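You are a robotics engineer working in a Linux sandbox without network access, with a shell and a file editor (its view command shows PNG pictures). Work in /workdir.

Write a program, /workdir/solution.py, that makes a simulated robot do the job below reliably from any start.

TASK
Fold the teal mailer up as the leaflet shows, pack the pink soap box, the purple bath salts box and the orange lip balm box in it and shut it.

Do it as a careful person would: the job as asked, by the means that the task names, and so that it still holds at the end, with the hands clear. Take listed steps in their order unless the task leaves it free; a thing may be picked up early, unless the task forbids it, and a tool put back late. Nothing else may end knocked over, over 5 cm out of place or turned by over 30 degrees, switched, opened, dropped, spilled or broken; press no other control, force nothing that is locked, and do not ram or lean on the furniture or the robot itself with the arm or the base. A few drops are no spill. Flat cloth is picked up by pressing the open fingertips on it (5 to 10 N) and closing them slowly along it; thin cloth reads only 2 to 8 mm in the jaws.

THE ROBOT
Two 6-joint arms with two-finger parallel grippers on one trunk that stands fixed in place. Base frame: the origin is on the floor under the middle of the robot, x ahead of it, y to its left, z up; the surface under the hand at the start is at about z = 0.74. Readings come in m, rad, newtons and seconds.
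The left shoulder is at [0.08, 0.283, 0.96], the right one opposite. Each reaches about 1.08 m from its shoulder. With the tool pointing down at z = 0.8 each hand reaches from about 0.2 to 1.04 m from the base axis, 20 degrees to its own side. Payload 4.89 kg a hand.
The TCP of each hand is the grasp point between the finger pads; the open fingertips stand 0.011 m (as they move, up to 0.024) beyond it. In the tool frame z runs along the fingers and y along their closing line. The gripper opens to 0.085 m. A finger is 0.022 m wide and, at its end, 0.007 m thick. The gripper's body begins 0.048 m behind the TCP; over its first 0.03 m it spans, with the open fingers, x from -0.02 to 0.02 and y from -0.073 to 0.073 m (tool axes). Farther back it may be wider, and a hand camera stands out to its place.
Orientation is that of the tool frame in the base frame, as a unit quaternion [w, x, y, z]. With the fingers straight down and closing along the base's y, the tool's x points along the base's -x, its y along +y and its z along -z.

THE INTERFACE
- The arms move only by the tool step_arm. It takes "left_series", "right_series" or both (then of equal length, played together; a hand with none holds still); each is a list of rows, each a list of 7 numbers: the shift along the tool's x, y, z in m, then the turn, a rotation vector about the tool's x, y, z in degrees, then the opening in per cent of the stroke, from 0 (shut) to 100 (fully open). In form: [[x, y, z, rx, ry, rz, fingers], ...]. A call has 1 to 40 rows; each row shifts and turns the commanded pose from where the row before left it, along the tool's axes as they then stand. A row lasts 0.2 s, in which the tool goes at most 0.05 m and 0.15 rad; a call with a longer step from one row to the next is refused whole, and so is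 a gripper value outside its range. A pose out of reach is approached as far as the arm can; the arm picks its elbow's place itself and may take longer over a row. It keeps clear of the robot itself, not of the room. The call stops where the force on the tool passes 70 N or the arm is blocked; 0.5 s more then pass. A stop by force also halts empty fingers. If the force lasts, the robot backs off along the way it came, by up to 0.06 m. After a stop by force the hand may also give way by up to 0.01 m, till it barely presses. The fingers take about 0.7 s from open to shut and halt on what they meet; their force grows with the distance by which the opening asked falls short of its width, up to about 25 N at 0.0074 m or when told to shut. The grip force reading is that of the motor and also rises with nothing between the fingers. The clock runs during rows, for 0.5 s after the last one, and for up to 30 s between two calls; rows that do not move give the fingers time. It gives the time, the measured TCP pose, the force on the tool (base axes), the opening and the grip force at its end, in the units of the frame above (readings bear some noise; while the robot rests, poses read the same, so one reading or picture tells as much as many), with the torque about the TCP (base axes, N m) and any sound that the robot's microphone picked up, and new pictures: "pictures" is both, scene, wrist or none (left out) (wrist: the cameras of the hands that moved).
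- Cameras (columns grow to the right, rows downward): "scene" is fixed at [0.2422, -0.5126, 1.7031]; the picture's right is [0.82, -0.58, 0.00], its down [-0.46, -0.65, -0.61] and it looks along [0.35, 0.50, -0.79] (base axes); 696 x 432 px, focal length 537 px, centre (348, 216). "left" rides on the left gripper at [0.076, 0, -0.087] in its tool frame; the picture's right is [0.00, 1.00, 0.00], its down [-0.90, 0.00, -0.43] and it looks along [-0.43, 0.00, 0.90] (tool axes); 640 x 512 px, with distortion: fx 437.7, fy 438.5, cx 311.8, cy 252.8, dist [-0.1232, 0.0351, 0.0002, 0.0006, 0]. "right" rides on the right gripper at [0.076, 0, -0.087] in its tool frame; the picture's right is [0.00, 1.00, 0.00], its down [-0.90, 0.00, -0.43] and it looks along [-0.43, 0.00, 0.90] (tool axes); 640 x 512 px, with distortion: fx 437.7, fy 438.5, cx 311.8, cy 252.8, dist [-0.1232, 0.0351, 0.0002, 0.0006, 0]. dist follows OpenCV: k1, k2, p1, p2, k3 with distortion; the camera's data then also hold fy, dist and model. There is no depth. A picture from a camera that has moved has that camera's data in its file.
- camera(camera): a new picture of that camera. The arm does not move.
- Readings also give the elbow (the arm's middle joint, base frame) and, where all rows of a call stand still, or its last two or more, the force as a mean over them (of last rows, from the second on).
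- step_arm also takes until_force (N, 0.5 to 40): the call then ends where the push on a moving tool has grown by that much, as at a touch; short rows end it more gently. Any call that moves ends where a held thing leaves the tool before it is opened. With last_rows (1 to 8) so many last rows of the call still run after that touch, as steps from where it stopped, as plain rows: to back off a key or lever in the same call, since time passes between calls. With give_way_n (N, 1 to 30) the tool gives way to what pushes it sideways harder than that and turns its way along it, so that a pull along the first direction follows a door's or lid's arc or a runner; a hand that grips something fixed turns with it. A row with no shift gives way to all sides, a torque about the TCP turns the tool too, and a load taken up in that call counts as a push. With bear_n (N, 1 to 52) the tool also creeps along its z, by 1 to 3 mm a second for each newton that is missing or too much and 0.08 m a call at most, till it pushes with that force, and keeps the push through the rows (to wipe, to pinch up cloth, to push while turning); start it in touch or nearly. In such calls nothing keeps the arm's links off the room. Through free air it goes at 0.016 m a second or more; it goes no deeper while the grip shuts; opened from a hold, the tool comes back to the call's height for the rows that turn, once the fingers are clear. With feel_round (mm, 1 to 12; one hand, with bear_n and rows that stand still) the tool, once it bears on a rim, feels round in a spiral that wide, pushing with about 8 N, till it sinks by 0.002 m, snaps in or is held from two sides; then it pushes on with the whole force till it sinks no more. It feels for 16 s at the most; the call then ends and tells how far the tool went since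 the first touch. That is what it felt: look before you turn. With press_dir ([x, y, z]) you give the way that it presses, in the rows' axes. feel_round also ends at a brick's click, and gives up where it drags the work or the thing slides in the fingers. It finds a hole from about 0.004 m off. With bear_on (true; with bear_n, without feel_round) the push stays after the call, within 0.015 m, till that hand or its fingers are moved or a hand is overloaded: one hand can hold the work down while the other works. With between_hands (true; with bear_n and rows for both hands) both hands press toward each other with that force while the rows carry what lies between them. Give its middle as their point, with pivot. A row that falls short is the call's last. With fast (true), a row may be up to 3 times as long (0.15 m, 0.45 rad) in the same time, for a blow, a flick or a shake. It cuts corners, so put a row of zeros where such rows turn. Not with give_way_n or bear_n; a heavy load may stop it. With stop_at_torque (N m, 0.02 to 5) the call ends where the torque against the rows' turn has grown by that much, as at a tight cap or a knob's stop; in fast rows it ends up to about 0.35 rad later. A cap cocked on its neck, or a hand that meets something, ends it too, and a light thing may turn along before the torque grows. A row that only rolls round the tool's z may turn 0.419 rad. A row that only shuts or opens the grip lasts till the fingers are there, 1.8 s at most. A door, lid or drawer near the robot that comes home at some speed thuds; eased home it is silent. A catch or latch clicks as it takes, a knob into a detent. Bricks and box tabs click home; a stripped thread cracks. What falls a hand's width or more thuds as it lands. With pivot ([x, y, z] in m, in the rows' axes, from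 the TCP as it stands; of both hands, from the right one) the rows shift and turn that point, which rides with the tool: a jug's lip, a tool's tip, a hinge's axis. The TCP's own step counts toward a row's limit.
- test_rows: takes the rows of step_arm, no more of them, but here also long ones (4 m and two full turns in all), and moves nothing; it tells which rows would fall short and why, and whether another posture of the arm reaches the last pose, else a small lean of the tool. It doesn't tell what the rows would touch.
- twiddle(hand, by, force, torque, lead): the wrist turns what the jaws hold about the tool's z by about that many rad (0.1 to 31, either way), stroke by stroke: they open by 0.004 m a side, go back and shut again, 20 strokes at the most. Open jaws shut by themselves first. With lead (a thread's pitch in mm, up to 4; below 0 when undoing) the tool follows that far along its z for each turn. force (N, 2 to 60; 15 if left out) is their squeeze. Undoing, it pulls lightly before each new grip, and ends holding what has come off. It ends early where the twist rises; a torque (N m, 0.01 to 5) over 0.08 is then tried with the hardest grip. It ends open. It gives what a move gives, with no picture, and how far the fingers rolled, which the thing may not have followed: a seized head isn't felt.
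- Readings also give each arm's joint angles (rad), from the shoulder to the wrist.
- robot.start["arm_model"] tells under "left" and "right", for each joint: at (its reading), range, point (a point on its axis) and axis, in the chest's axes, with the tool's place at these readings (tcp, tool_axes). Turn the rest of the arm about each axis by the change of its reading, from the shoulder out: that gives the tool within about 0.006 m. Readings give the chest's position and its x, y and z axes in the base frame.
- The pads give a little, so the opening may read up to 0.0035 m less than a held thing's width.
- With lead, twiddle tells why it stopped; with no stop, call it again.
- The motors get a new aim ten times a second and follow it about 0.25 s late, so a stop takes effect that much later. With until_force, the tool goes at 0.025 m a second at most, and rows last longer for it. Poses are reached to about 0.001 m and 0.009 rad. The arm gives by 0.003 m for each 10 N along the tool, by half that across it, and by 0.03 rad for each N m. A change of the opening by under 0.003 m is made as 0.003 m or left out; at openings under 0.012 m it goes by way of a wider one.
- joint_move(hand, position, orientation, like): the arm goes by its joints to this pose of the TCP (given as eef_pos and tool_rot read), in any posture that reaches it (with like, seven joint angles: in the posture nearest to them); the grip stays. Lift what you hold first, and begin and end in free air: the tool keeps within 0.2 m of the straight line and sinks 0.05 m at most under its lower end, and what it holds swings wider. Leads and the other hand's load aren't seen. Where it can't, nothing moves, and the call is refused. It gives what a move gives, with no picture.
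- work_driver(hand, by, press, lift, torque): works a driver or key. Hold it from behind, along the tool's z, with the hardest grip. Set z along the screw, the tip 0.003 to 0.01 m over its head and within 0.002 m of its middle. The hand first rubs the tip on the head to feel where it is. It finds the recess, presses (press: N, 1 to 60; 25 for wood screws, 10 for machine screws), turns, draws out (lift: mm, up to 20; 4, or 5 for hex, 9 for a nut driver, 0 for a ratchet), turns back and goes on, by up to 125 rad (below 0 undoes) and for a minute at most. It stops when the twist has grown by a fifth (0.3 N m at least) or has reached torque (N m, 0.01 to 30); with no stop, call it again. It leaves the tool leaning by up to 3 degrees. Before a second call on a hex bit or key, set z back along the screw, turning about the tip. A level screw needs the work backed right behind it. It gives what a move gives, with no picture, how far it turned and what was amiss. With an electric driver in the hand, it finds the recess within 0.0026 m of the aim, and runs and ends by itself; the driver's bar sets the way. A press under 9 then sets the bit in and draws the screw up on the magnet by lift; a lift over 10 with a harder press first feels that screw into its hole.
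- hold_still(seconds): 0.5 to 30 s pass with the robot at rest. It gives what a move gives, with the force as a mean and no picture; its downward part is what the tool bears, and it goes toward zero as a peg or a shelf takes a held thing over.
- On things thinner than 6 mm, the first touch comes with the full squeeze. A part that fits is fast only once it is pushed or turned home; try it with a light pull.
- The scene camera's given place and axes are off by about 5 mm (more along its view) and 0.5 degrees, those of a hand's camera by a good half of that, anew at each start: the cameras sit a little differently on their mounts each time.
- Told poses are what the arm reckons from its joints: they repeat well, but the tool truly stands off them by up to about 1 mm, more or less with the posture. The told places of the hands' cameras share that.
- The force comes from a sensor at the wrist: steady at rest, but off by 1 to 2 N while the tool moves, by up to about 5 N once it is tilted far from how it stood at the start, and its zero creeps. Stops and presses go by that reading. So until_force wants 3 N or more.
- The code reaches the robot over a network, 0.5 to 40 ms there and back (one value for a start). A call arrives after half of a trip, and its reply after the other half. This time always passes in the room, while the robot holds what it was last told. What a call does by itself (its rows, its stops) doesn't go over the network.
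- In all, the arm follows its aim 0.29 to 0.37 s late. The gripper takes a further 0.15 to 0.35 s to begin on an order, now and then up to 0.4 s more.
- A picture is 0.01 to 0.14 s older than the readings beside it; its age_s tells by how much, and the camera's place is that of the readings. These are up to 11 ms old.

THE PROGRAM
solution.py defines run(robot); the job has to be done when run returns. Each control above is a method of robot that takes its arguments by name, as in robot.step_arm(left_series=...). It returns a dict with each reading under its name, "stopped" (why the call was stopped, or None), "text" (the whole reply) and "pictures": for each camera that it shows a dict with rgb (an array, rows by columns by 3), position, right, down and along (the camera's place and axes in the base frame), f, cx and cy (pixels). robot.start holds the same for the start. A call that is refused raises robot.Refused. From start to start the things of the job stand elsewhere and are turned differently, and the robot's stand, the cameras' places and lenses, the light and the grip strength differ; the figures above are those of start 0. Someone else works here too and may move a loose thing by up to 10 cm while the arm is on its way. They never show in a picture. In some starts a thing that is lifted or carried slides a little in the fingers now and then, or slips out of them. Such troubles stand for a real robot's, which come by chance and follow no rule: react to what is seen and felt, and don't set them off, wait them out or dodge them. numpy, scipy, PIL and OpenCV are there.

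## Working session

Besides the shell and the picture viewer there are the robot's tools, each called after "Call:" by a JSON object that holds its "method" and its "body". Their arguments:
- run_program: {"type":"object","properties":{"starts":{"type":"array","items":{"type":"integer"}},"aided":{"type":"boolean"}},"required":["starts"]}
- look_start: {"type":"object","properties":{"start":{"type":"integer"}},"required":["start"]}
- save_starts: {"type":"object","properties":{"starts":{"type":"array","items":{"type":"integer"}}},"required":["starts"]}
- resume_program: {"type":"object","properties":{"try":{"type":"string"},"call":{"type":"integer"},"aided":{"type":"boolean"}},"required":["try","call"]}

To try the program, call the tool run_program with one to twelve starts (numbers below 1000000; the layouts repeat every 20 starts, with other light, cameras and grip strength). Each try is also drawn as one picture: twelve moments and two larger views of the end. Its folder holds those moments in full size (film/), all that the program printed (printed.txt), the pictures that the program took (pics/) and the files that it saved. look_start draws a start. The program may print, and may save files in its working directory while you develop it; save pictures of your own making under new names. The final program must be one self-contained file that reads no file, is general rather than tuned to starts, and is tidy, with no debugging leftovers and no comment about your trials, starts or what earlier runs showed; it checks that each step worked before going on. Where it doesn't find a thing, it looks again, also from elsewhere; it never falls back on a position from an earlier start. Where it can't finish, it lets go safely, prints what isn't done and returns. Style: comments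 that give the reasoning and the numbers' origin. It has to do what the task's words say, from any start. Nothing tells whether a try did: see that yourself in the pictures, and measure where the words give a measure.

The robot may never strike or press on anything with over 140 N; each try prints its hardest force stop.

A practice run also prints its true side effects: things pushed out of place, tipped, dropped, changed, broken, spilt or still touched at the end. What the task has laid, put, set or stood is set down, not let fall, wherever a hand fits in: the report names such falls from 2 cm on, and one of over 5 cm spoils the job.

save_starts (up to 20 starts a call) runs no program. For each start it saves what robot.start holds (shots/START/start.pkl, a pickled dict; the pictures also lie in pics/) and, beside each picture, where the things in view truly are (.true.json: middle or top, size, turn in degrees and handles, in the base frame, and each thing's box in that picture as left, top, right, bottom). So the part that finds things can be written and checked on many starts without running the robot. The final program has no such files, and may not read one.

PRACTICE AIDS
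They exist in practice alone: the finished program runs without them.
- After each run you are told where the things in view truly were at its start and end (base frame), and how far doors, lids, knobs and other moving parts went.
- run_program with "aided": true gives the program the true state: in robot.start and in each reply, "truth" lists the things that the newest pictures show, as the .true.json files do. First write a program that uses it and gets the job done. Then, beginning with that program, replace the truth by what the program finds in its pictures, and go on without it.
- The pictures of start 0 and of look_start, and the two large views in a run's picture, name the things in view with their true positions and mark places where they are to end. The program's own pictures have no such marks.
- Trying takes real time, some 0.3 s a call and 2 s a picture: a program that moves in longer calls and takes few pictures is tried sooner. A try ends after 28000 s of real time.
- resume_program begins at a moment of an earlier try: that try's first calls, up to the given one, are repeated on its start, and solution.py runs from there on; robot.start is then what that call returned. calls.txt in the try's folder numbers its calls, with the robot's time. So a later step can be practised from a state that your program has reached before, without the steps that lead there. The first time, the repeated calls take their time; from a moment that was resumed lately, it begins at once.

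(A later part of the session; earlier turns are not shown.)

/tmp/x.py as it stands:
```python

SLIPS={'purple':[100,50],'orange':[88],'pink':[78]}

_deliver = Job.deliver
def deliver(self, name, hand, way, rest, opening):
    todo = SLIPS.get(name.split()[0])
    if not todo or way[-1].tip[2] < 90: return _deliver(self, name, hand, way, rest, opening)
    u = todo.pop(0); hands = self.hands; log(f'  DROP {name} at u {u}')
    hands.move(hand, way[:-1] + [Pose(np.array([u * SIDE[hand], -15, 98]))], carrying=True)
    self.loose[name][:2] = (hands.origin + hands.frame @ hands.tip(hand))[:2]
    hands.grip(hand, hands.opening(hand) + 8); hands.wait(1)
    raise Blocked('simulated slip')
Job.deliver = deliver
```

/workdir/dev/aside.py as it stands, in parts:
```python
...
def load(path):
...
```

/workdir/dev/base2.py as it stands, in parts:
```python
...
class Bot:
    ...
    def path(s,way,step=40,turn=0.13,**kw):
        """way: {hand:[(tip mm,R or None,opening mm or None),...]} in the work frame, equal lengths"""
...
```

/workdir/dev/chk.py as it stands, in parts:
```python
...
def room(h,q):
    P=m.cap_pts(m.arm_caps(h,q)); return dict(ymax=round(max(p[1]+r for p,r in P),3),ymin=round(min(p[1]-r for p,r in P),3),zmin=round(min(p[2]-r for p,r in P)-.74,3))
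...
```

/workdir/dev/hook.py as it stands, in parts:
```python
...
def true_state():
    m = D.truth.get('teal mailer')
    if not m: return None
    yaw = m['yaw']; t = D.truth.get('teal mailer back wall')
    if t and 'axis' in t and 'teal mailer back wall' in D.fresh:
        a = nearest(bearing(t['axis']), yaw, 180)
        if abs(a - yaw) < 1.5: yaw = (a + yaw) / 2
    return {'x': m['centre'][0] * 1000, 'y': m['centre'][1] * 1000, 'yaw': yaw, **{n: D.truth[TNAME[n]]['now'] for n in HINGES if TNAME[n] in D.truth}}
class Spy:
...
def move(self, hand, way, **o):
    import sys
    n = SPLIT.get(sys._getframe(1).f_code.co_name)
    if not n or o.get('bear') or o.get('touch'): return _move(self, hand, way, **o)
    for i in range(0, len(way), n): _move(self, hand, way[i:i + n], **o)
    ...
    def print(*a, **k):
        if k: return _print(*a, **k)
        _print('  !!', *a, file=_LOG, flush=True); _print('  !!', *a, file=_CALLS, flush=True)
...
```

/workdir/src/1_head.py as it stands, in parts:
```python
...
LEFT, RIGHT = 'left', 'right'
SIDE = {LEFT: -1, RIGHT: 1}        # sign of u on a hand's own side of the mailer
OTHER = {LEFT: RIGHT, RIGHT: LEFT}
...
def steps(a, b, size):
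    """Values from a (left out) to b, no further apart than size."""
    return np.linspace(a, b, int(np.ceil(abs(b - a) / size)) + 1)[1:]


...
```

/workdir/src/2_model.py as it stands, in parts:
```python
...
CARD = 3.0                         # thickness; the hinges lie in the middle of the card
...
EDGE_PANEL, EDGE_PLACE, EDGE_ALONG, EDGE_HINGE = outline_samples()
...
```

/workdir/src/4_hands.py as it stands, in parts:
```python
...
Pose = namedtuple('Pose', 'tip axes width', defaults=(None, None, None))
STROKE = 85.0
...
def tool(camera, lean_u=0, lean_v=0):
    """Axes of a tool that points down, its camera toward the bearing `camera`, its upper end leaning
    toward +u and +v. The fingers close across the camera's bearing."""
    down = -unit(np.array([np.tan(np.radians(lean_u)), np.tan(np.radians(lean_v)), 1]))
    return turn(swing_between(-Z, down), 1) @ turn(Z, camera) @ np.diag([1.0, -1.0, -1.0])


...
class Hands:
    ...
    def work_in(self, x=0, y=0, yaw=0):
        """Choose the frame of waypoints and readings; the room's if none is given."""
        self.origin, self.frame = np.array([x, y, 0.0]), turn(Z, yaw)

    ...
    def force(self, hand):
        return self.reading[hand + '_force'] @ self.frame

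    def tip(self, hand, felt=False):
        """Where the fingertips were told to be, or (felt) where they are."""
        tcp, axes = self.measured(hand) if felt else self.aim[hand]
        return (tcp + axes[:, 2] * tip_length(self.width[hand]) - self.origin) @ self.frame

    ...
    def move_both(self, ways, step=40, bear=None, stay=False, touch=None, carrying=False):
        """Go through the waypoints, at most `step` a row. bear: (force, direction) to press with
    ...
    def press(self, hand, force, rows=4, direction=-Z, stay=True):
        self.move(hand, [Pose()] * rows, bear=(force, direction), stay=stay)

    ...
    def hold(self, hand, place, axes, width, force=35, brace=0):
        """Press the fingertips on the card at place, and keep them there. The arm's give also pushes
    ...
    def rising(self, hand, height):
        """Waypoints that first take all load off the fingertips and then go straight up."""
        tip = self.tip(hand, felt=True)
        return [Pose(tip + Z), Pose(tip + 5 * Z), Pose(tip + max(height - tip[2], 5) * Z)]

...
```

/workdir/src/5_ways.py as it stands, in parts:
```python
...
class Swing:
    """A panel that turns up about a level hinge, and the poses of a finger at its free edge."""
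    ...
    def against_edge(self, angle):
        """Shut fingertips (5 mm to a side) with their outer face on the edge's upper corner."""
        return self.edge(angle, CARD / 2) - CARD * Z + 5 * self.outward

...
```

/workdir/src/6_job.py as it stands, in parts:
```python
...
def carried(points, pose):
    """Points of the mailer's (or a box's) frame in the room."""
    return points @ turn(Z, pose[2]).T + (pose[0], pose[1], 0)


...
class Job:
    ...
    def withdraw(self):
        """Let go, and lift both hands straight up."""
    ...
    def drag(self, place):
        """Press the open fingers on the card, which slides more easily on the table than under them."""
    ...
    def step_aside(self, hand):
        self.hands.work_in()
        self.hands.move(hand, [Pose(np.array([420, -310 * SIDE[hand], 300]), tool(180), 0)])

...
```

```bash
cd /workdir; cat > dev/x_probe.py <<'E'

def fold_front(self):
    hands = self.hands; hand, holder = LEFT, RIGHT; side, holding = -1, tool(90, 0, 25)
    hands.move_both({hand: [Pose(np.array([120 * side, -110, 290]), tool(-180), 0), Pose(np.array([22 * side, -135, 110]))],
                     holder: [Pose(np.array([-90 * side, 20, 290]), tool(90), STROKE), Pose(np.array([0, 25, 80]), holding)]})
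    held = False
    for P in PROBES:
        p = dict(dict(u=-22, yaw=0, tilt=0, roll=0, down=5, f1=9, f2=13, lift=0, f3=12), **P)
        if not held: hands.hold(holder, np.array([0, 20, CARD]), holding, STROKE, brace=-3); held = True
        swing = Swing(np.array([p['u'], -56.5, 0]), -V, 65, -180); start = swing.against_edge(0) + 4 * swing.outward; txt = ''
        def say(tag):
            nonlocal txt; txt += f" | {tag}{fmt(hands.tip(hand, True)[1:])} F{fmt(hands.force(hand))}"
        try:
            hands.move(hand, [Pose(start + 20 * Z, tool(-180 + p['yaw'], p['roll'], -p['tilt']), 0)] + [Pose(start + z * Z) for z in (14, 7, 3)], step=30)
            hands.press(hand, p['down'], rows=9)
            hands.press(hand, p['f1'], rows=14, direction=V, stay=False); say('a')
            if p['f2']: hands.press(hand, p['f2'], rows=8, direction=V, stay=False); say('b')
            if p['lift']:
                off = hands.tip(hand) - swing.against_edge(0)
                hands.move(hand, [Pose(swing.against_edge(a) + off) for a in steps(0, p['lift'], 3)], bear=(p['f3'], V)); say('c')
                txt += f" wall {D.truth[TNAME['front wall']]['now']:.0f}"
                hands.move(hand, [Pose(swing.against_edge(a) + off) for a in steps(p['lift'], 0, 3)])
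            hands.move(hand, [Pose(start + Z), Pose(start + 20 * Z)])
        except Blocked as why:
            say('STOP ' + str(why)[11:18] + str(why)[70:82]); held = False
            hands.move(hand, [Pose(start + 20 * Z)]); hands.move(holder, hands.rising(holder, 30))
        log(P, txt)
    raise SystemExit
Job.fold_front = fold_front
E
(echo; echo "PROBES=[{},{},dict(u=-14),dict(u=-32),dict(yaw=4),dict(yaw=-4),dict(tilt=4),dict(tilt=-4),dict(roll=4),dict(f2=11),dict(down=3),dict(down=8),{}]"; cat dev/x_probe.py) > /tmp/x.py; dev/mk extra=/tmp/x.py
```

```text
(no output)
```

Call:
{"method": "run_program", "body": {"starts": [187], "aided": true}}

```text
start 187: the program ran to its end; ended at 211 s after 117 calls; force stops 3, the hardest at 70 N; side effects: gift is still touched; picture: runs/084_start187/film.png
truly, at the start (base frame, m): teal mailer middle [0.408, 0.163, 0.741], turned -93.0 degrees; pink soap box middle [0.625, 0.359, 0.75], turned -13.0 degrees; teal mailer inside top [0.412, 0.162, 0.743], turned -93.0 degrees; purple bath salts box middle [0.574, -0.062, 0.749], turned -116.0 degrees; orange lip balm box middle [0.615, -0.217, 0.749], turned 144.0 degrees; teal mailer left lid wing middle [0.59, 0.26, 0.741], turned to 0.0 degrees (shut 90.0, open 0.0); teal mailer left back ear middle [0.502, 0.273, 0.741], turned to 0.0 degrees (shut 90.0, open 0.0); teal mailer tuck flap middle [0.668, 0.149, 0.741], turned to -0.0 degrees (shut 90.0, open 0.0); teal mailer right inner wall middle [0.398, -0.034, 0.741], turned to 0.0 degrees (shut 90.0, open 0.0); teal mailer right lid wing middle [0.579, 0.048, 0.741], turned to 0.0 degrees (shut 90.0, open 0.0); teal mailer right back ear middle [0.49, 0.043, 0.741], turned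 to 0.0 degrees (shut 90.0, open 0.0); teal mailer lid middle [0.585, 0.154, 0.741], turned to -0.0 degrees (shut 90.0, open 0.0); teal mailer left inner wall middle [0.418, 0.36, 0.741], turned to 0.0 degrees (shut 90.0, open 0.0); teal mailer right wall top middle [0.4, 0.001, 0.741], turned to 0.0 degrees (shut 90.0, open 0.0); teal mailer left wall top middle [0.416, 0.324, 0.741], turned to 0.0 degrees (shut 90.0, open 0.0); teal mailer right outer wall middle [0.402, 0.037, 0.741], turned to -0.0 degrees (shut 90.0, open 0.0)
truly, at the end (base frame, m): teal mailer middle [0.454, 0.167, 0.741], turned -90.0 degrees; pink soap box middle [0.625, 0.359, 0.75], turned -13.0 degrees; teal mailer inside top [0.458, 0.167, 0.743], turned -90.0 degrees; purple bath salts box middle [0.574, -0.062, 0.749], turned -116.0 degrees; orange lip balm box middle [0.615, -0.217, 0.749], turned 144.0 degrees; teal mailer front wall middle [0.365, 0.167, 0.742], turned to 0.5 degrees (shut 90.0, open 0.0); teal mailer back wall middle [0.543, 0.166, 0.741], turned to 0.0 degrees (shut 90.0, open 0.0); teal mailer left front ear middle [0.367, 0.282, 0.742], turned to 0.0 degrees (shut 90.0, open 0.0); teal mailer right outer wall middle [0.454, 0.041, 0.741], turned to 0.0 degrees (shut 90.0, open 0.0); teal mailer left outer wall middle [0.455, 0.293, 0.742], turned to 0.0 degrees (shut 90.0, open 0.0); teal mailer right back ear middle [0.541, 0.051, 0.742], turned to 0.0 degrees (shut 90.0, open 0.0); teal mailer left back ear middle [0.542, 0.281, 0.742], turned to 0.0 degrees (shut 90.0, open 0.0); teal mailer right front ear middle [0.366, 0.052, 0.742], turned to 0.0 degrees (shut 90.0, open 0.0); teal mailer lid middle [0.631, 0.166, 0.741], turned to -0.0 degrees (shut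 90.0, open 0.0); teal mailer right wall top middle [0.454, 0.005, 0.742], turned to -0.0 degrees (shut 90.0, open 0.0); teal mailer left wall top middle [0.455, 0.329, 0.742], turned to -0.0 degrees (shut 90.0, open 0.0)
truly, parts that move: teal mailer left lid wing turns from 90 (shut) to 0 (open) degrees: 0 at the start, 0 to 0 on the way, 0 at the end; teal mailer left back ear turns from 90 (shut) to 0 (open) degrees: 0 at the start, 0 to 0 on the way, 0 at the end; teal mailer tuck flap turns from 90 (shut) to 0 (open) degrees: -0 at the start, -0 to -0 on the way, -0 at the end; teal mailer right inner wall turns from 90 (shut) to 0 (open) degrees: 0 at the start, 0 to 0 on the way, -0 at the end; teal mailer right lid wing turns from 90 (shut) to 0 (open) degrees: 0 at the start, 0 to 0 on the way, 0 at the end; teal mailer right back ear turns from 90 (shut) to 0 (open) degrees: 0 at the start, 0 to 0.1 on the way, 0 at the end; teal mailer lid turns from 90 (shut) to 0 (open) degrees: -0 at the start, -0 to -0 on the way, -0 at the end; teal mailer left inner wall turns from 90 (shut) to 0 (open) degrees: 0 at the start, 0 to 0 on the way, 0 at the end
```

```bash
cd /workdir; grep -v '^    \[' runs/084_start187/log.txt | cut -c1-200
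```

```text
  look 1 (resume 7) 2.1s (406.9 162.1 -92.8) err(-1.1 -0.9 0.1)
  item 2 purple span 600: (575.0 -63.2 63.7) err(1.0 -1.2 -0.3)
  item 3 orange span 600: (615.8 -218.9 143.6) err(0.8 -1.9 -0.4)
  item 4 pink span 600: (623.8 358.5 166.6) err(-1.2 -0.5 -0.4)
table front 300 wall 585 places [[450.0, 170.0, -90.0], [450.0, 170.0, -90.0], [450.0, 25.0, -90.0]]
== bring the mailer into reach [9] 6s
  drag (406.9 162.1 -92.8) -> (450.0 170.0 -90.0)
  look 5 (resume 18) 0.4s (452.8 167.0 -90.6) err(-0.2 1.0 -0.6)
== calibrate the cameras [20] 30s
  mounts (-0.8 0.9 0.5 -0.1 0.2 -0.1 2.2 -0.3 2.5 -0.0 0.1 -0.2) True
  look 6 (resume 30) 0.4s (452.9 166.6 -89.8) err(-0.1 0.6 0.2)
== fold the front wall up [32] 46s
{}  | a(-126.8 -0.6) F(-1.8 -8.9 5.7) | b(-126.4 -0.6) F(-0.1 -11.5 6.4)
{}  | a(-126.8 -0.3) F(1.5 -8.3 4.8) | b(-126.2 -0.4) F(-0.1 -12.2 5.9)
{'u': -14}  | a(-126.6 -0.5) F(-1.3 -10.6 8.4) | b(-126.2 -0.5) F(0.7 -12.8 9.1)
{'u': -32}  | a(-126.4 -0.5) F(-1.7 -9.2 4.7) | b(-126.1 -0.5) F(-0.1 -12.5 5.8)
{'yaw': 4}  | STOP row 3 (t 70 N (the (-128.2 -0.3) F(0.8 1.1 1.5)
{'yaw': -4}  | a(-126.6 -0.4) F(-1.6 -8.3 4.4) | b(-125.9 -0.4) F(-2.9 -12.5 5.8)
{'tilt': 4}  | a(-126.0 -0.3) F(2.4 -8.9 5.4) | b(-125.6 -0.3) F(2.9 -12.8 6.7)
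{'tilt': -4}  | a(-126.5 -0.3) F(1.6 -8.2 5.3) | b(-126.2 -0.2) F(-0.4 -11.9 6.1)
{'roll': 4}  | a(-126.5 0.4) F(1.2 -8.6 5.4) | b(-126.0 0.4) F(0.0 -11.9 6.2)
{'f2': 11}  | STOP row 4 (t 70 N (the (-126.5 -0.2) F(0.1 -1.4 2.6)
{'down': 3}  | a(-125.6 -0.4) F(-2.0 -9.1 5.8) | b(-125.1 -0.5) F(1.4 -13.6 6.5)
{'down': 8}  | STOP row 5 (t 70 N (the (-127.3 -0.4) F(0.5 1.3 2.1)
{}  | a(-125.2 -0.2) F(0.1 -10.1 6.0) | b(-124.8 -0.2) F(2.6 -14.2 6.9)
end [117] 211s
```

```bash
cd /workdir; cat > dev/x_probe2.py <<'E'

def fold_front(self):
    hands = self.hands; holding = tool(90, 0, 25); last = None
    for P in PROBES:
        p = dict(dict(hand=LEFT, u=22, yaw=0, tilt=0, down=5, up=0, lo=6, hi=13, n=10, hold=35, w=0), **P)
        hand = p['hand']; holder = OTHER[hand]; side = SIDE[hand]; cam = -90 + 90 * side
        if hand != last:
            self.withdraw()
            hands.move_both({hand: [Pose(np.array([120 * side, -110, 290]), tool(cam), 0), Pose(np.array([22 * side, -135, 110]))],
                             holder: [Pose(np.array([-90 * side, 20, 290]), tool(90), STROKE), Pose(np.array([0, 25, 80]), holding)]})
            held = False; last = hand
        marks = []; touching = False
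        for k in range(p['n']):
            if not held: hands.hold(holder, np.array([0, 20, CARD]), holding, STROKE, force=p['hold'], brace=-3); held = True
            T = true_state(); dv = ((np.array([T['x'], T['y'], 0]) - hands.origin) @ hands.frame)[1]
            swing = Swing(np.array([p['u'] * side, -56.5 + dv, 0]), -V, 65, cam); start = swing.against_edge(0) + 4 * swing.outward + p['w'] / 2 * (-V if p['w'] > 0 else 0 * V)
            try:
                if not touching:
                    tag = 'A'
                    hands.move(hand, [Pose(start + 14 * Z, tool(cam + p['yaw'], 0, -p['tilt']), p['w'])] + [Pose(start + z * Z) for z in (7, 3)], step=30)
                    hands.press(hand, p['down'], rows=9)
                    if p['up']: hands.move(hand, [Pose(hands.tip(hand, True) + p['up'] * Z), Pose()])
                    hands.press(hand, 9, rows=10, direction=V, stay=False); touching = True
                tag = 'X'; hands.press(hand, p['hi'], rows=7, direction=V, stay=False); F = hands.force(hand); tip = hands.tip(hand, True)
                tag = 'Y'; hands.press(hand, p['lo'], rows=6, direction=V, stay=False); marks.append('.')
            except Blocked as why:
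                marks.append(tag + str(why)[15:16]); held = touching = False
                hands.move(hand, [Pose(start + 20 * Z)]); hands.move(holder, hands.rising(holder, 30))
        hands.move(hand, [Pose(start + Z), Pose(start + 20 * Z)])
        log(P, ' '.join(marks), fmt(tip), fmt(F), f'dv {dv:.0f}')
    self.withdraw(); raise SystemExit
Job.fold_front = fold_front
E
(echo; echo "PROBES=[{},dict(up=0.4),dict(tilt=6),dict(tilt=-6),dict(w=16),dict(u=40),{},dict(hand=RIGHT),dict(hand=RIGHT,u=10)]"; cat dev/x_probe2.py) > /tmp/x.py; dev/mk resume=084_start187:6 extra=/tmp/x.py
```

```text
resume 084_start187 call 30
```

Call:
{"method": "resume_program", "body": {"try": "084_start187", "call": 30, "aided": true}}

```text
start 187: the program ran to its end; ended at 525 s after 251 calls; force stops 2, the hardest at 83 N; side effects: none; picture: runs/085_start187/film.png
truly, at the start (base frame, m): teal mailer middle [0.408, 0.163, 0.741], turned -93.0 degrees; pink soap box middle [0.625, 0.359, 0.75], turned -13.0 degrees; teal mailer inside top [0.412, 0.162, 0.743], turned -93.0 degrees; purple bath salts box middle [0.574, -0.062, 0.749], turned -116.0 degrees; orange lip balm box middle [0.615, -0.217, 0.749], turned 144.0 degrees; teal mailer left lid wing middle [0.59, 0.26, 0.741], turned to 0.0 degrees (shut 90.0, open 0.0); teal mailer left back ear middle [0.502, 0.273, 0.741], turned to 0.0 degrees (shut 90.0, open 0.0); teal mailer tuck flap middle [0.668, 0.149, 0.741], turned to -0.0 degrees (shut 90.0, open 0.0); teal mailer right inner wall middle [0.398, -0.034, 0.741], turned to 0.0 degrees (shut 90.0, open 0.0); teal mailer right lid wing middle [0.579, 0.048, 0.741], turned to 0.0 degrees (shut 90.0, open 0.0); teal mailer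 right back ear middle [0.49, 0.043, 0.741], turned to 0.0 degrees (shut 90.0, open 0.0); teal mailer lid middle [0.585, 0.154, 0.741], turned to -0.0 degrees (shut 90.0, open 0.0); teal mailer left inner wall middle [0.418, 0.36, 0.741], turned to 0.0 degrees (shut 90.0, open 0.0); teal mailer right wall top middle [0.4, 0.001, 0.741], turned to 0.0 degrees (shut 90.0, open 0.0); teal mailer left wall top middle [0.416, 0.324, 0.741], turned to 0.0 degrees (shut 90.0, open 0.0); teal mailer right outer wall middle [0.402, 0.037, 0.741], turned to -0.0 degrees (shut 90.0, open 0.0)
truly, at the end (base frame, m): teal mailer middle [0.455, 0.165, 0.741], turned -90.0 degrees; pink soap box middle [0.625, 0.359, 0.75], turned -13.0 degrees; teal mailer inside top [0.459, 0.165, 0.743], turned -90.0 degrees; purple bath salts box middle [0.574, -0.062, 0.749], turned -116.0 degrees; orange lip balm box middle [0.615, -0.217, 0.749], turned 144.0 degrees; teal mailer back wall middle [0.544, 0.165, 0.741], turned to -0.0 degrees (shut 90.0, open 0.0); teal mailer front wall middle [0.366, 0.166, 0.742], turned to 0.1 degrees (shut 90.0, open 0.0); teal mailer left outer wall middle [0.455, 0.291, 0.741], turned to 0.0 degrees (shut 90.0, open 0.0); teal mailer right outer wall middle [0.454, 0.039, 0.742], turned to 0.0 degrees (shut 90.0, open 0.0); teal mailer left back ear middle [0.543, 0.28, 0.742], turned to 0.0 degrees (shut 90.0, open 0.0); teal mailer right back ear middle [0.542, 0.05, 0.742], turned to 0.0 degrees (shut 90.0, open 0.0); teal mailer right front ear middle [0.367, 0.051, 0.742], turned to 0.0 degrees (shut 90.0, open 0.0); teal mailer lid middle [0.631, 0.165, 0.741], turned to 0.0 degrees (shut 90.0, open 0.0); teal mailer left front ear middle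 [0.367, 0.281, 0.742], turned to 0.0 degrees (shut 90.0, open 0.0); teal mailer left wall top middle [0.455, 0.327, 0.741], turned to -0.0 degrees (shut 90.0, open 0.0); teal mailer right wall top middle [0.454, 0.004, 0.742], turned to -0.0 degrees (shut 90.0, open 0.0)
truly, parts that move: teal mailer left lid wing turns from 90 (shut) to 0 (open) degrees: 0 at the start, 0 to 0 on the way, 0 at the end; teal mailer left back ear turns from 90 (shut) to 0 (open) degrees: 0 at the start, 0 to 0 on the way, 0 at the end; teal mailer tuck flap turns from 90 (shut) to 0 (open) degrees: -0 at the start, -0 to -0 on the way, -0 at the end; teal mailer right inner wall turns from 90 (shut) to 0 (open) degrees: 0 at the start, 0 to 0 on the way, -0 at the end; teal mailer right lid wing turns from 90 (shut) to 0 (open) degrees: 0 at the start, 0 to 0 on the way, 0 at the end; teal mailer right back ear turns from 90 (shut) to 0 (open) degrees: 0 at the start, 0 to 0.1 on the way, 0 at the end; teal mailer lid turns from 90 (shut) to 0 (open) degrees: -0 at the start, -0 to -0 on the way, 0 at the end; teal mailer left inner wall turns from 90 (shut) to 0 (open) degrees: 0 at the start, 0 to 0 on the way, 0 at the end
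```

```bash
cd /workdir; grep -v '^    \[' runs/085_start187/log.txt | cut -c1-200
```

```text
  look 1 (resume 31) 0.5s (452.7 166.3 -89.7) err(-0.3 0.3 0.3)
table front 300 wall 585 places [[450.0, 170.0, -90.0], [450.0, 170.0, -90.0], [450.0, 25.0, -90.0]]
== fold the front wall up [33] 47s
{} . . . . . . . . . . (-20.7 -125.6 -0.5) (-0.2 -11.9 6.3) dv 0
{'up': 0.4} . . . . . . . . . . (-21.8 -25.0 2.5) (1.1 -10.8 8.4) dv 0
{'tilt': 6} . . . . . . . . . . (-21.8 -66.4 2.3) (-0.6 -7.5 13.2) dv 0
{'tilt': -6} . . . . . . . . . . (-22.2 -125.6 -0.1) (0.1 -12.1 9.9) dv 1
{'w': 16} . . . . . . . . . . (-21.9 -112.6 -0.2) (0.4 -12.9 9.3) dv 1
{'u': 40} A4 . . . . . . . . . (-39.6 -124.5 -0.4) (-0.1 -14.0 8.8) dv 1
{} A4 . . . . . . . . . (-21.9 -124.1 -0.4) (0.4 -12.8 9.7) dv 2
{'hand': 'right'} . . . . . . . . . . (21.7 -125.0 -0.1) (0.1 -11.8 6.2) dv 1
{'hand': 'right', 'u': 10} . . . . . . . . . . (9.9 -124.5 -0.2) (0.1 -11.2 7.0) dv 2
end [281] 525s
```

```bash
cd /workdir; cat > dev/x_probe3.py <<'E'

def fold_front(self):
    hands = self.hands; holding = tool(90, 0, 25); hand, holder, side, cam = LEFT, RIGHT, -1, -180
    hands.move_both({hand: [Pose(np.array([120 * side, -110, 290]), tool(cam), 0), Pose(np.array([22 * side, -135, 110]))],
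                     holder: [Pose(np.array([-90 * side, 20, 290]), tool(90), STROKE), Pose(np.array([0, 25, 80]), holding)]})
    held = False
    for k, mode in enumerate(MODES):
        if not held: hands.hold(holder, np.array([0, 20, CARD]), holding, STROKE, brace=-3); held = True
        T = true_state(); dv = ((np.array([T['x'], T['y'], 0]) - hands.origin) @ hands.frame)[1]
        swing = Swing(np.array([22 * side, -56.5 + dv, 0]), -V, 65, cam); start = swing.against_edge(0) + (3.4 + 0.13 * (k * 7 % 11)) * swing.outward; txt = ''
        try:
            hands.move(hand, [Pose(start + 14 * Z, tool(cam), 0)] + [Pose(start + z * Z) for z in (7, 3)], step=30)
            hands.press(hand, 5, rows=9)
            if mode == 'n':
                for _ in range(9):
                    hands.move(hand, [Pose(hands.tip(hand) - swing.outward)], step=0.35)
                    F = hands.force(hand); txt += f" {hands.tip(hand, True)[1] - dv:.1f}:{F @ swing.outward:.1f}/{F[2]:.1f}"
                    if F @ swing.outward > 7: break
            hands.press(hand, 9, rows=8, direction=V, stay=False); txt += f" => {hands.tip(hand, True)[1] - dv:.1f} {hands.tip(hand, True)[2]:.1f}"
            hands.move(hand, [Pose(start + Z), Pose(start + 14 * Z)])
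        except Blocked as why:
            txt += ' STOP ' + str(why)[11:17] + str(why)[70:78]; held = False
            hands.move(hand, [Pose(start + 20 * Z)]); hands.move(holder, hands.rising(holder, 30))
        log(mode, txt)
    self.withdraw(); raise SystemExit
Job.fold_front = fold_front
E
(echo; echo "MODES='no'*8+'n'*14+'o'*6"; cat dev/x_probe3.py) > /tmp/x.py; dev/mk resume=084_start187:6 extra=/tmp/x.py
```

```text
resume 084_start187 call 30
```

Call:
{"method": "resume_program", "body": {"try": "084_start187", "call": 30, "aided": true}}

```text
start 187: the program ran to its end; ended at 532 s after 329 calls; force stops 7, the hardest at 82 N; side effects: none; picture: runs/086_start187/film.png
truly, at the start (base frame, m): teal mailer middle [0.408, 0.163, 0.741], turned -93.0 degrees; pink soap box middle [0.625, 0.359, 0.75], turned -13.0 degrees; teal mailer inside top [0.412, 0.162, 0.743], turned -93.0 degrees; purple bath salts box middle [0.574, -0.062, 0.749], turned -116.0 degrees; orange lip balm box middle [0.615, -0.217, 0.749], turned 144.0 degrees; teal mailer left lid wing middle [0.59, 0.26, 0.741], turned to 0.0 degrees (shut 90.0, open 0.0); teal mailer left back ear middle [0.502, 0.273, 0.741], turned to 0.0 degrees (shut 90.0, open 0.0); teal mailer tuck flap middle [0.668, 0.149, 0.741], turned to -0.0 degrees (shut 90.0, open 0.0); teal mailer right inner wall middle [0.398, -0.034, 0.741], turned to 0.0 degrees (shut 90.0, open 0.0); teal mailer right lid wing middle [0.579, 0.048, 0.741], turned to 0.0 degrees (shut 90.0, open 0.0); teal mailer right back ear middle [0.49, 0.043, 0.741], turned to 0.0 degrees (shut 90.0, open 0.0); teal mailer lid middle [0.585, 0.154, 0.741], turned to -0.0 degrees (shut 90.0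, open 0.0); teal mailer left inner wall middle [0.418, 0.36, 0.741], turned to 0.0 degrees (shut 90.0, open 0.0); teal mailer right wall top middle [0.4, 0.001, 0.741], turned to 0.0 degrees (shut 90.0, open 0.0); teal mailer left wall top middle [0.416, 0.324, 0.741], turned to 0.0 degrees (shut 90.0, open 0.0); teal mailer right outer wall middle [0.402, 0.037, 0.741], turned to -0.0 degrees (shut 90.0, open 0.0)
truly, at the end (base frame, m): teal mailer middle [0.454, 0.167, 0.741], turned -90.0 degrees; pink soap box middle [0.625, 0.359, 0.75], turned -13.0 degrees; teal mailer inside top [0.458, 0.167, 0.743], turned -90.0 degrees; purple bath salts box middle [0.574, -0.062, 0.749], turned -116.0 degrees; orange lip balm box middle [0.615, -0.217, 0.749], turned 144.0 degrees; teal mailer back wall middle [0.543, 0.167, 0.741], turned to -0.0 degrees (shut 90.0, open 0.0); teal mailer front wall middle [0.365, 0.167, 0.741], turned to -0.0 degrees (shut 90.0, open 0.0); teal mailer right outer wall middle [0.454, 0.041, 0.742], turned to 0.0 degrees (shut 90.0, open 0.0); teal mailer left outer wall middle [0.455, 0.293, 0.742], turned to 0.0 degrees (shut 90.0, open 0.0); teal mailer right back ear middle [0.541, 0.052, 0.742], turned to 0.0 degrees (shut 90.0, open 0.0); teal mailer left front ear middle [0.367, 0.282, 0.742], turned to 0.0 degrees (shut 90.0, open 0.0); teal mailer left back ear middle [0.542, 0.282, 0.742], turned to 0.0 degrees (shut 90.0, open 0.0); teal mailer lid middle [0.631, 0.166, 0.741], turned to 0.0 degrees (shut 90.0, open 0.0); teal mailer right front ear middle [0.366, 0.052, 0.742], turned to 0.0 degrees (shut 90.0, open 0.0); teal mailer right wall top middle [0.454, 0.005, 0.742], turned to -0.0 degrees (shut 90.0, open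 0.0); teal mailer left wall top middle [0.455, 0.329, 0.742], turned to -0.0 degrees (shut 90.0, open 0.0)
truly, parts that move: teal mailer left lid wing turns from 90 (shut) to 0 (open) degrees: 0 at the start, 0 to 0 on the way, 0 at the end; teal mailer left back ear turns from 90 (shut) to 0 (open) degrees: 0 at the start, 0 to 0 on the way, 0 at the end; teal mailer tuck flap turns from 90 (shut) to 0 (open) degrees: -0 at the start, -0 to -0 on the way, -0 at the end; teal mailer right inner wall turns from 90 (shut) to 0 (open) degrees: 0 at the start, 0 to 0 on the way, -0 at the end; teal mailer right lid wing turns from 90 (shut) to 0 (open) degrees: 0 at the start, 0 to 0 on the way, 0 at the end; teal mailer right back ear turns from 90 (shut) to 0 (open) degrees: 0 at the start, 0 to 0.1 on the way, 0 at the end; teal mailer lid turns from 90 (shut) to 0 (open) degrees: -0 at the start, -0 to -0 on the way, 0 at the end; teal mailer left inner wall turns from 90 (shut) to 0 (open) degrees: 0 at the start, 0 to 0 on the way, 0 at the end
```

```bash
cd /workdir; grep -v '^    \[' runs/086_start187/log.txt | sed 's/-12/-/g; s/-13/-1/g' | cut -c1-150
```

```text
  look 1 (resume 31) 0.5s (452.7 166.3 -89.7) err(-0.3 0.3 0.3)
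table front 300 wall 585 places [[450.0, 170.0, -90.0], [450.0, 170.0, -90.0], [450.0, 25.0, -90.0]]
== fold the front wall up [33] 47s
n  -9.8:1.3/3.5 -9.2:1.7/3.2 -7.6:1.5/3.4 -7.6:1.9/3.7 -7.3:4.5/4.2 -6.8:7.8/4.6 => -6.8 -0.4
o  => -7.1 -0.4
n  -9.9:1.7/3.7 -8.2:2.2/6.0 -8.1:2.0/3.9 -7.3:3.5/3.8 -7.1:5.1/4.5 -6.9:7.3/5.0 => -6.7 -0.2
o  STOP row 3 t 70 N (
n  -10.7:3.2/7.4 STOP row 3 t 76 N (
o  => -6.6 -0.4
n  -10.6:1.2/5.1 -10.6:1.4/3.9 -8.6:0.0/3.1 -8.6:1.6/3.8 -7.1:0.5/3.7 -7.1:2.4/4.0 -6.8:4.6/4.5 -6.7:6.2/5.3 -6.5:8.2/5.6 => -6.3 -0.3
o  => -6.6 -0.4
n  -9.9:1.0/3.8 -8.4:1.2/3.4 -7.3:1.0/3.0 -7.3:1.4/4.1 -6.9:4.7/4.7 -6.7:5.3/4.8 -6.5:7.3/5.3 => -6.2 -0.3
o  STOP row 5 t 70 N (
n  -11.1:2.8/7.7 STOP row 3 t 82 N (
o  STOP row 3 t 70 N (
n  -10.6:1.2/3.4 -8.7:0.5/3.5 -8.8:1.4/3.5 -7.7:2.3/6.9 -7.5:2.7/4.3 -7.4:4.9/4.5 -7.0:8.4/5.7 => -6.9 -0.6
o  => -7.0 -0.3
n  -10.0:0.1/4.3 -10.0:1.1/3.8 -8.8:0.1/2.7 -7.8:0.4/3.1 -7.7:1.9/3.4 -7.3:4.3/4.3 -7.2:5.3/4.5 -6.9:7.1/5.0 => -6.6 -0.3
o  => -6.8 -0.3
n  -9.8:2.4/6.7 STOP row 3 t 70 N (
n  -12.0:2.5/6.4 -10.9:4.2/7.4 -8.9:2.1/6.4 -8.9:2.8/7.3 -7.5:2.1/7.2 -7.5:2.9/7.3 -7.1:5.1/8.1 -7.1:6.3/8.5 -6.8:8.5/8.8 => -6.7 -0.5
n  -10.8:3.8/7.2 -9.5:2.6/7.1 -9.4:2.8/7.3 -7.8:1.5/7.0 -7.7:2.7/7.0 -7.1:4.7/7.8 -7.0:6.2/8.3 -6.8:8.1/8.7 => -6.7 -0.4
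n  -10.4:2.3/6.7 -8.5:1.8/7.0 -8.5:2.6/7.4 -7.1:2.6/5.3 -7.1:6.5/7.7 -7.1:6.5/7.7 -6.5:8.8/8.3 => -6.5 -0.4
n  -11.0:3.3/7.6 -8.7:-0.2/3.0 -9.0:1.8/7.3 -8.6:5.1/8.0 -8.2:5.0/8.1 -7.5:5.2/8.4 -7.1:8.1/9.2 => -6.8 -0.5
n  -10.3:2.5/6.6 -8.4:1.7/6.8 -8.4:2.7/7.4 -7.2:3.5/7.6 -7.1:6.3/8.4 -6.8:8.4/8.7 => -6.8 -0.3
n  -9.9:2.1/3.0 -9.2:2.0/3.5 -7.6:1.0/2.8 -7.2:2.4/3.4 -7.3:3.3/3.9 -7.1:5.7/4.4 -6.8:8.1/4.7 => -6.6 -0.3
n  -9.7:2.1/3.7 -9.3:4.0/6.6 -7.5:0.9/3.4 -7.4:3.1/6.5 -7.1:4.6/4.2 -6.8:6.2/7.6 -6.7:8.2/7.8 => -6.7 -0.5
n  -9.9:1.7/3.1 -9.9:2.3/3.2 -8.2:1.4/3.1 -8.2:2.7/3.4 -7.2:3.0/3.6 -6.9:5.6/4.4 -6.9:5.8/4.4 -6.5:9.5/5.4 => -6.5 -0.4
n  -10.7:3.2/6.3 -10.5:4.2/7.2 -8.7:1.8/6.5 -7.1:1.4/5.5 -7.1:3.3/6.9 -7.0:6.3/8.0 -6.7:8.6/8.2 => -6.7 -0.5
n  -10.1:2.8/6.5 -8.5:2.3/6.9 -8.5:1.8/6.6 -8.0:4.0/7.2 -7.1:4.8/7.8 -7.1:6.4/8.3 -6.8:8.6/8.5 => -6.8 -0.4
n  -10.0:2.4/6.5 -8.2:1.8/6.6 -8.2:3.0/6.5 -7.1:4.4/7.2 -7.0:6.5/7.5 -6.9:8.5/8.0 => -6.8 -0.4
n  -10.9:3.5/7.2 -10.5:4.2/6.8 -9.5:4.8/7.1 -8.8:4.5/7.1 -8.2:4.6/7.3 -7.4:5.1/6.9 -7.0:8.3/8.1 => -7.0 -0.4
n  -10.1:3.1/6.3 -8.6:2.0/7.4 -8.7:2.7/7.0 -7.4:3.4/6.6 -7.3:6.5/7.4 -7.2:7.1/7.9 => -6.9 -0.3
o  => -6.6 -0.5
o  => -7.0 -0.4
o  => -6.8 -0.4
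o  => -6.8 -0.4
o  => -6.7 -0.5
o  STOP row 4 t 72 N (
end [359] 532s
```

```bash
cd /workdir; cat > dev/x_probe4.py <<'E'

def fold_front(self):
    hands = self.hands
    self.drag(np.array([550, 150, -90.])); self.withdraw(); hands.work_in(); self.step_aside(RIGHT)
    for P in SPOTS:
        p = dict(dict(x=321.5, y=189, down=5, cam=90, tilt=0, n=12, w=0, way=U), **P); txt = ''; hand = LEFT
        hands.move(hand, [Pose(np.array([p['x'], p['y'], 40]), tool(p['cam'], p['tilt']), p['w'])])
        for k in range(p['n']):
            start = np.array([p['x'] + 0.13 * (k * 7 % 11), p['y'], 0]); tag = 'D'
            try:
                hands.move(hand, [Pose(start + z * Z) for z in (7, 3)], step=30)
                hands.press(hand, p['down'], rows=7); tag = 'S'
                hands.move(hand, [Pose(hands.tip(hand) + 5 * p['way'])], step=1.3); txt += f" {hands.force(hand)[2]:.0f}"
                z = hands.tip(hand, True)[2]
            except Blocked as why:
                txt += f' {tag}{str(why)[15]}@{hands.tip(hand, True)[0]:.1f}'
        hands.move(hand, [Pose(hands.tip(hand) + 10 * Z)])
        log(P, txt, f'z {z:.1f}')
    self.withdraw(); raise SystemExit
Job.fold_front = fold_front
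E
(echo; echo "SPOTS=[dict(n=16),dict(x=335),dict(x=360),dict(y=132),dict(x=312),dict(x=304,n=4),dict(x=296,n=2),dict(n=10)]"; cat dev/x_probe4.py) > /tmp/x.py; dev/mk resume=084_start187:6 extra=/tmp/x.py; grep -H 'table front' runs/*start112/log.txt runs/07[1-4]*/log.txt 2>/dev/null | cut -c1-140 | head -4; ls -d runs/07[1-8]*_start112
```

```text
resume 084_start187 call 30
runs/071_start112
runs/072_start112
runs/073_start112
runs/074_start112
```

Call:
{"method": "resume_program", "body": {"try": "084_start187", "call": 30, "aided": true}}

```text
start 187: the program ran to its end; ended at 451 s after 266 calls; force stops 11, the hardest at 84 N; side effects: none; picture: runs/087_start187/film.png
truly, at the start (base frame, m): teal mailer middle [0.408, 0.163, 0.741], turned -93.0 degrees; pink soap box middle [0.625, 0.359, 0.75], turned -13.0 degrees; teal mailer inside top [0.412, 0.162, 0.743], turned -93.0 degrees; purple bath salts box middle [0.574, -0.062, 0.749], turned -116.0 degrees; orange lip balm box middle [0.615, -0.217, 0.749], turned 144.0 degrees; teal mailer left lid wing middle [0.59, 0.26, 0.741], turned to 0.0 degrees (shut 90.0, open 0.0); teal mailer left back ear middle [0.502, 0.273, 0.741], turned to 0.0 degrees (shut 90.0, open 0.0); teal mailer tuck flap middle [0.668, 0.149, 0.741], turned to -0.0 degrees (shut 90.0, open 0.0); teal mailer right inner wall middle [0.398, -0.034, 0.741], turned to 0.0 degrees (shut 90.0, open 0.0); teal mailer right lid wing middle [0.579, 0.048, 0.741], turned to 0.0 degrees (shut 90.0, open 0.0); teal mailer right back ear middle [0.49, 0.043, 0.741], turned to 0.0 degrees (shut 90.0, open 0.0); teal mailer lid middle [0.585, 0.154, 0.741], turned to -0.0 degrees (shut 90.0, open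 0.0); teal mailer left inner wall middle [0.418, 0.36, 0.741], turned to 0.0 degrees (shut 90.0, open 0.0); teal mailer right wall top middle [0.4, 0.001, 0.741], turned to 0.0 degrees (shut 90.0, open 0.0); teal mailer left wall top middle [0.416, 0.324, 0.741], turned to 0.0 degrees (shut 90.0, open 0.0); teal mailer right outer wall middle [0.402, 0.037, 0.741], turned to -0.0 degrees (shut 90.0, open 0.0)
truly, at the end (base frame, m): teal mailer middle [0.541, 0.152, 0.742], turned -94.0 degrees; pink soap box middle [0.644, 0.362, 0.75], turned -2.0 degrees; teal mailer inside top [0.545, 0.152, 0.743], turned -94.0 degrees; purple bath salts box middle [0.6, -0.063, 0.749], turned -97.0 degrees; orange lip balm box middle [0.615, -0.217, 0.749], turned 144.0 degrees; teal mailer front wall middle [0.453, 0.159, 0.742], turned to -0.0 degrees (shut 90.0, open 0.0); small folded green t-shirt middle [0.503, -0.403, 0.771], turned -89.0 degrees; teal mailer left front ear middle [0.462, 0.273, 0.742], turned to 0.0 degrees (shut 90.0, open 0.0); small folded blue t-shirt middle [0.501, -0.4, 0.75], turned -91.0 degrees; teal mailer right front ear middle [0.445, 0.044, 0.742], turned to 0.0 degrees (shut 90.0, open 0.0); teal mailer left outer wall middle [0.55, 0.278, 0.742], turned to 0.0 degrees (shut 90.0, open 0.0); teal mailer left wall top middle [0.553, 0.314, 0.742], turned to 0.0 degrees (shut 90.0, open 0.0); teal mailer right outer wall middle [0.532, 0.027, 0.742], turned to 0.0 degrees (shut 90.0, open 0.0); teal mailer left inner wall middle [0.556, 0.349, 0.742], turned to 0.0 degrees (shut 90.0, open 0.0); teal mailer right wall top middle [0.529, -0.009, 0.742], turned to 0.2 degrees (shut 90.0, open 0.0); teal mailer right inner wall middle [0.526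, -0.044, 0.742], turned to 0.2 degrees (shut 90.0, open 0.0)
truly, parts that move: teal mailer left lid wing turns from 90 (shut) to 0 (open) degrees: 0 at the start, 0 to 0.3 on the way, 0.3 at the end; teal mailer left back ear turns from 90 (shut) to 0 (open) degrees: 0 at the start, 0 to 0.5 on the way, 0.5 at the end; teal mailer tuck flap turns from 90 (shut) to 0 (open) degrees: -0 at the start, -0 to -0 on the way, -0 at the end; teal mailer right inner wall turns from 90 (shut) to 0 (open) degrees: 0 at the start, 0 to 0.2 on the way, 0.2 at the end; teal mailer right lid wing turns from 90 (shut) to 0 (open) degrees: 0 at the start, 0 to 0.2 on the way, 0.2 at the end; teal mailer right back ear turns from 90 (shut) to 0 (open) degrees: 0 at the start, 0 to 0.5 on the way, 0.5 at the end; teal mailer lid turns from 90 (shut) to 0 (open) degrees: -0 at the start, -0 to -0 on the way, 0 at the end; teal mailer left inner wall turns from 90 (shut) to 0 (open) degrees: 0 at the start, 0 to 0 on the way, 0 at the end
```

```bash
cd /workdir; grep -v '^    \[' runs/087_start187/log.txt | cut -c1-190
```

```text
  look 1 (resume 31) 0.5s (452.7 166.3 -89.7) err(-0.3 0.3 0.3)
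table front 300 wall 585 places [[450.0, 170.0, -90.0], [450.0, 170.0, -90.0], [450.0, 25.0, -90.0]]
== fold the front wall up [33] 47s
  drag (452.7 166.3 -89.7) -> (550.0 150.0 -90.0)
{'n': 16}  S4@326.1 6 5 5 5 4 5 6 8 2 S4@325.6 11 5 19 3 4 z -0.4
{'x': 335}  8 3 5 7 4 4 4 4 4 4 4 4 z -0.5
{'x': 360}  4 6 4 8 4 6 S4@364.3 4 6 3 4 6 z -0.4
{'y': 132}  4 4 4 3 7 4 4 4 3 8 4 4 z -0.5
{'x': 312}  3 4 6 21 8 2 12 11 S4@317.1 S4@317.3 4 10 z -0.4
{'x': 304, 'n': 4}  3 S4@306.7 S4@309.1 S4@309.2 z -0.4
{'x': 296, 'n': 2}  2 6 z -3.2
{'n': 10}  5 S4@324.8 3 4 4 6 17 12 S4@324.9 D1@323.8 z -0.3
end [296] 451s
```

```bash
cd /workdir; for d in runs/06[0-9]_start*; do l=$(grep -m1 'table front' $d/log.txt 2>/dev/null | sed 's/\.0//g' | cut -c12-52); n=$(grep -c -E 'scoop:.*passed its' $d/moves.txt 2>/dev/null); f=$(grep -c '== fold the front' $d/log.txt 2>/dev/null); [ "$f" != 0 ] && echo "${d#runs/}$l stops $n"; done 2>/dev/null | sed 's/_start/:/; s/places//' | paste - - | cut -c1-160; for d in runs/07[1-4]_start112; do echo $d; head -c 700 $d/log.txt | cut -c1-140 | head -7; done
```

```text
060:3 200 wall 575  [[450, 110, -90], [4 stops 0	060:6 495 wall 640  [[640, 110, -90], [5 stops 0
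061:10 300 wall 635  [[450, 110, -90], [4 stops 0	061:4 350 wall 630  [[495, 110, -90], [4 stops 0
061:6 495 wall 640  [[640, 110, -90], [5 stops 0	065:0 295 wall 585  [[450, 110, -90], [4 stops 0
065:1 345 wall 585  [[490, 110, -90], [4 stops 0	065:11 490 wall 635  [[635, 110, -90], [5 stops 0
065:12 300 wall 585  [[450, 110, -90], [4 stops 0	065:13 300 wall 585  [[450, 110, -90], [4 stops 0
065:2 395 wall 590  [[540, 110, -90], [5 stops 0	065:5 200 wall 585  [[450, 110, -90], [4 stops 0
065:7 295 wall 590  [[450, 110, -90], [4 stops 0	065:8 200 wall 585  [[450, 110, -90], [4 stops 0
065:9 490 wall 585  [[635, 110, -90], [5 stops 0	069:22 400 wall 580  [[545, 110, -90], [5 stops 0
069:23 205 wall 585  [[450, 110, -90], [4 stops 0	069:24 350 wall 630  [[495, 110, -90], [4 stops 0
069:26 495 wall 635  [[640, 110, -90], [5 stops 0	069:30 305 wall 635  [[450, 110, -90], [4 stops 0
069:33 305 wall 585  [[450, 110, -90], [4 stops 0	069:34 490 wall 580  [[635, 110, -90], [5 stops 0
069:35 300 wall 630  [[450, 110, -90], [4 stops 0	069:36 395 wall 585  [[540, 110, -90], [5 stops 0
069:37 205 wall 580  [[450, 110, -90], [4 stops 0	069:38 395 wall 585  [[540, 110, -90], [5 stops 0
069:39 300 wall 640  [[450, 110, -90], [4 stops 0	
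runs/071_start112
runs/072_start112
runs/073_start112
runs/074_start112head: cannot open 'runs/071_start112/log.txt' for reading: No such file or directory
head: cannot open 'runs/072_start112/log.txt' for reading: No such file or directory
head: cannot open 'runs/073_start112/log.txt' for reading: No such file or directory
head: cannot open 'runs/074_start112/log.txt' for reading: No such file or directory
```

```bash
cd /workdir; python3 - <<'E'
import json,glob,numpy as np
for d in sorted(glob.glob('runs/07[059]_start*')):
    L=[]
    for f in sorted(glob.glob(d+'/pics/*left.json')):
        j=json.load(open(f)); p=np.array(j['position'])*1000; 
        L.append((int(f.split('/')[-1][:3]),p))
    # the calibration pictures stand 390 above the table; the look that follows tells the place
    k=[i for i,(n,p) in enumerate(L[:-2]) if all(abs(L[i+a][1][2]-1130)<8 for a in range(3))]
    p=L[k[0]][1] if k else (0,0)
    print(d[5:].replace('_start',':'),int(p[0]+120),int(p[1]-150),end=' | ')
E
python3 - <<'E'
import sys; sys.path.insert(0,'/workdir/dev')
from aside import *
job=load('/workdir/runs/084_start187/006_job.pkl'); t=job.table
img=np.uint8(np.clip(t.room*2+128,0,255))[::-1,::-1]
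img=cv2.cvtColor(cv2.resize(img,None,fx=2,fy=2,interpolation=cv2.INTER_NEAREST),cv2.COLOR_GRAY2BGR)
def px(p): return (int((t.Y[-1]-p[1])/5*2),int((t.X[-1]-p[0])/5*2))
for p in carried(EDGE_PLACE,(450,110,-90)): cv2.circle(img,px(p),1,(0,160,0),-1)
img[cv2.resize(np.uint8(t.room[::-1,::-1]<=0),None,fx=2,fy=2,interpolation=cv2.INTER_NEAREST)>0]//=2
cv2.imwrite('/tmp/room.png',img)
E
```

```text
070:100 495 118 | 070:101 542 123 | 070:102 593 118 | 070:105 503 115 | 070:107 504 115 | 070:108 497 126 | 070:109 684 118 | 070:111 706 105 | 070:112 497 107 | 070:114 688 110 | 070:115 502 126 | 070:118 592 113 | 075:123 504 133 | 075:124 555 116 | 075:126 684 120 | 075:130 488 104 | 075:132 491 108 | 075:133 509 117 | 075:136 580 117 | 075:137 508 112 | 075:139 500 121 | 075:142 595 116 | 075:151 700 106 | 075:154 120 -150 | 079:154 688 127 | 079:160 494 117 | 079:163 505 119 | 079:170 494 107 | 079:180 497 118 | 079:186 685 121 | 079:187 502 165 | 079:199 501 126 | 079:234 689 121 | 079:251 699 106 | 079:269 684 117 | 079:286 687 119 | 
```

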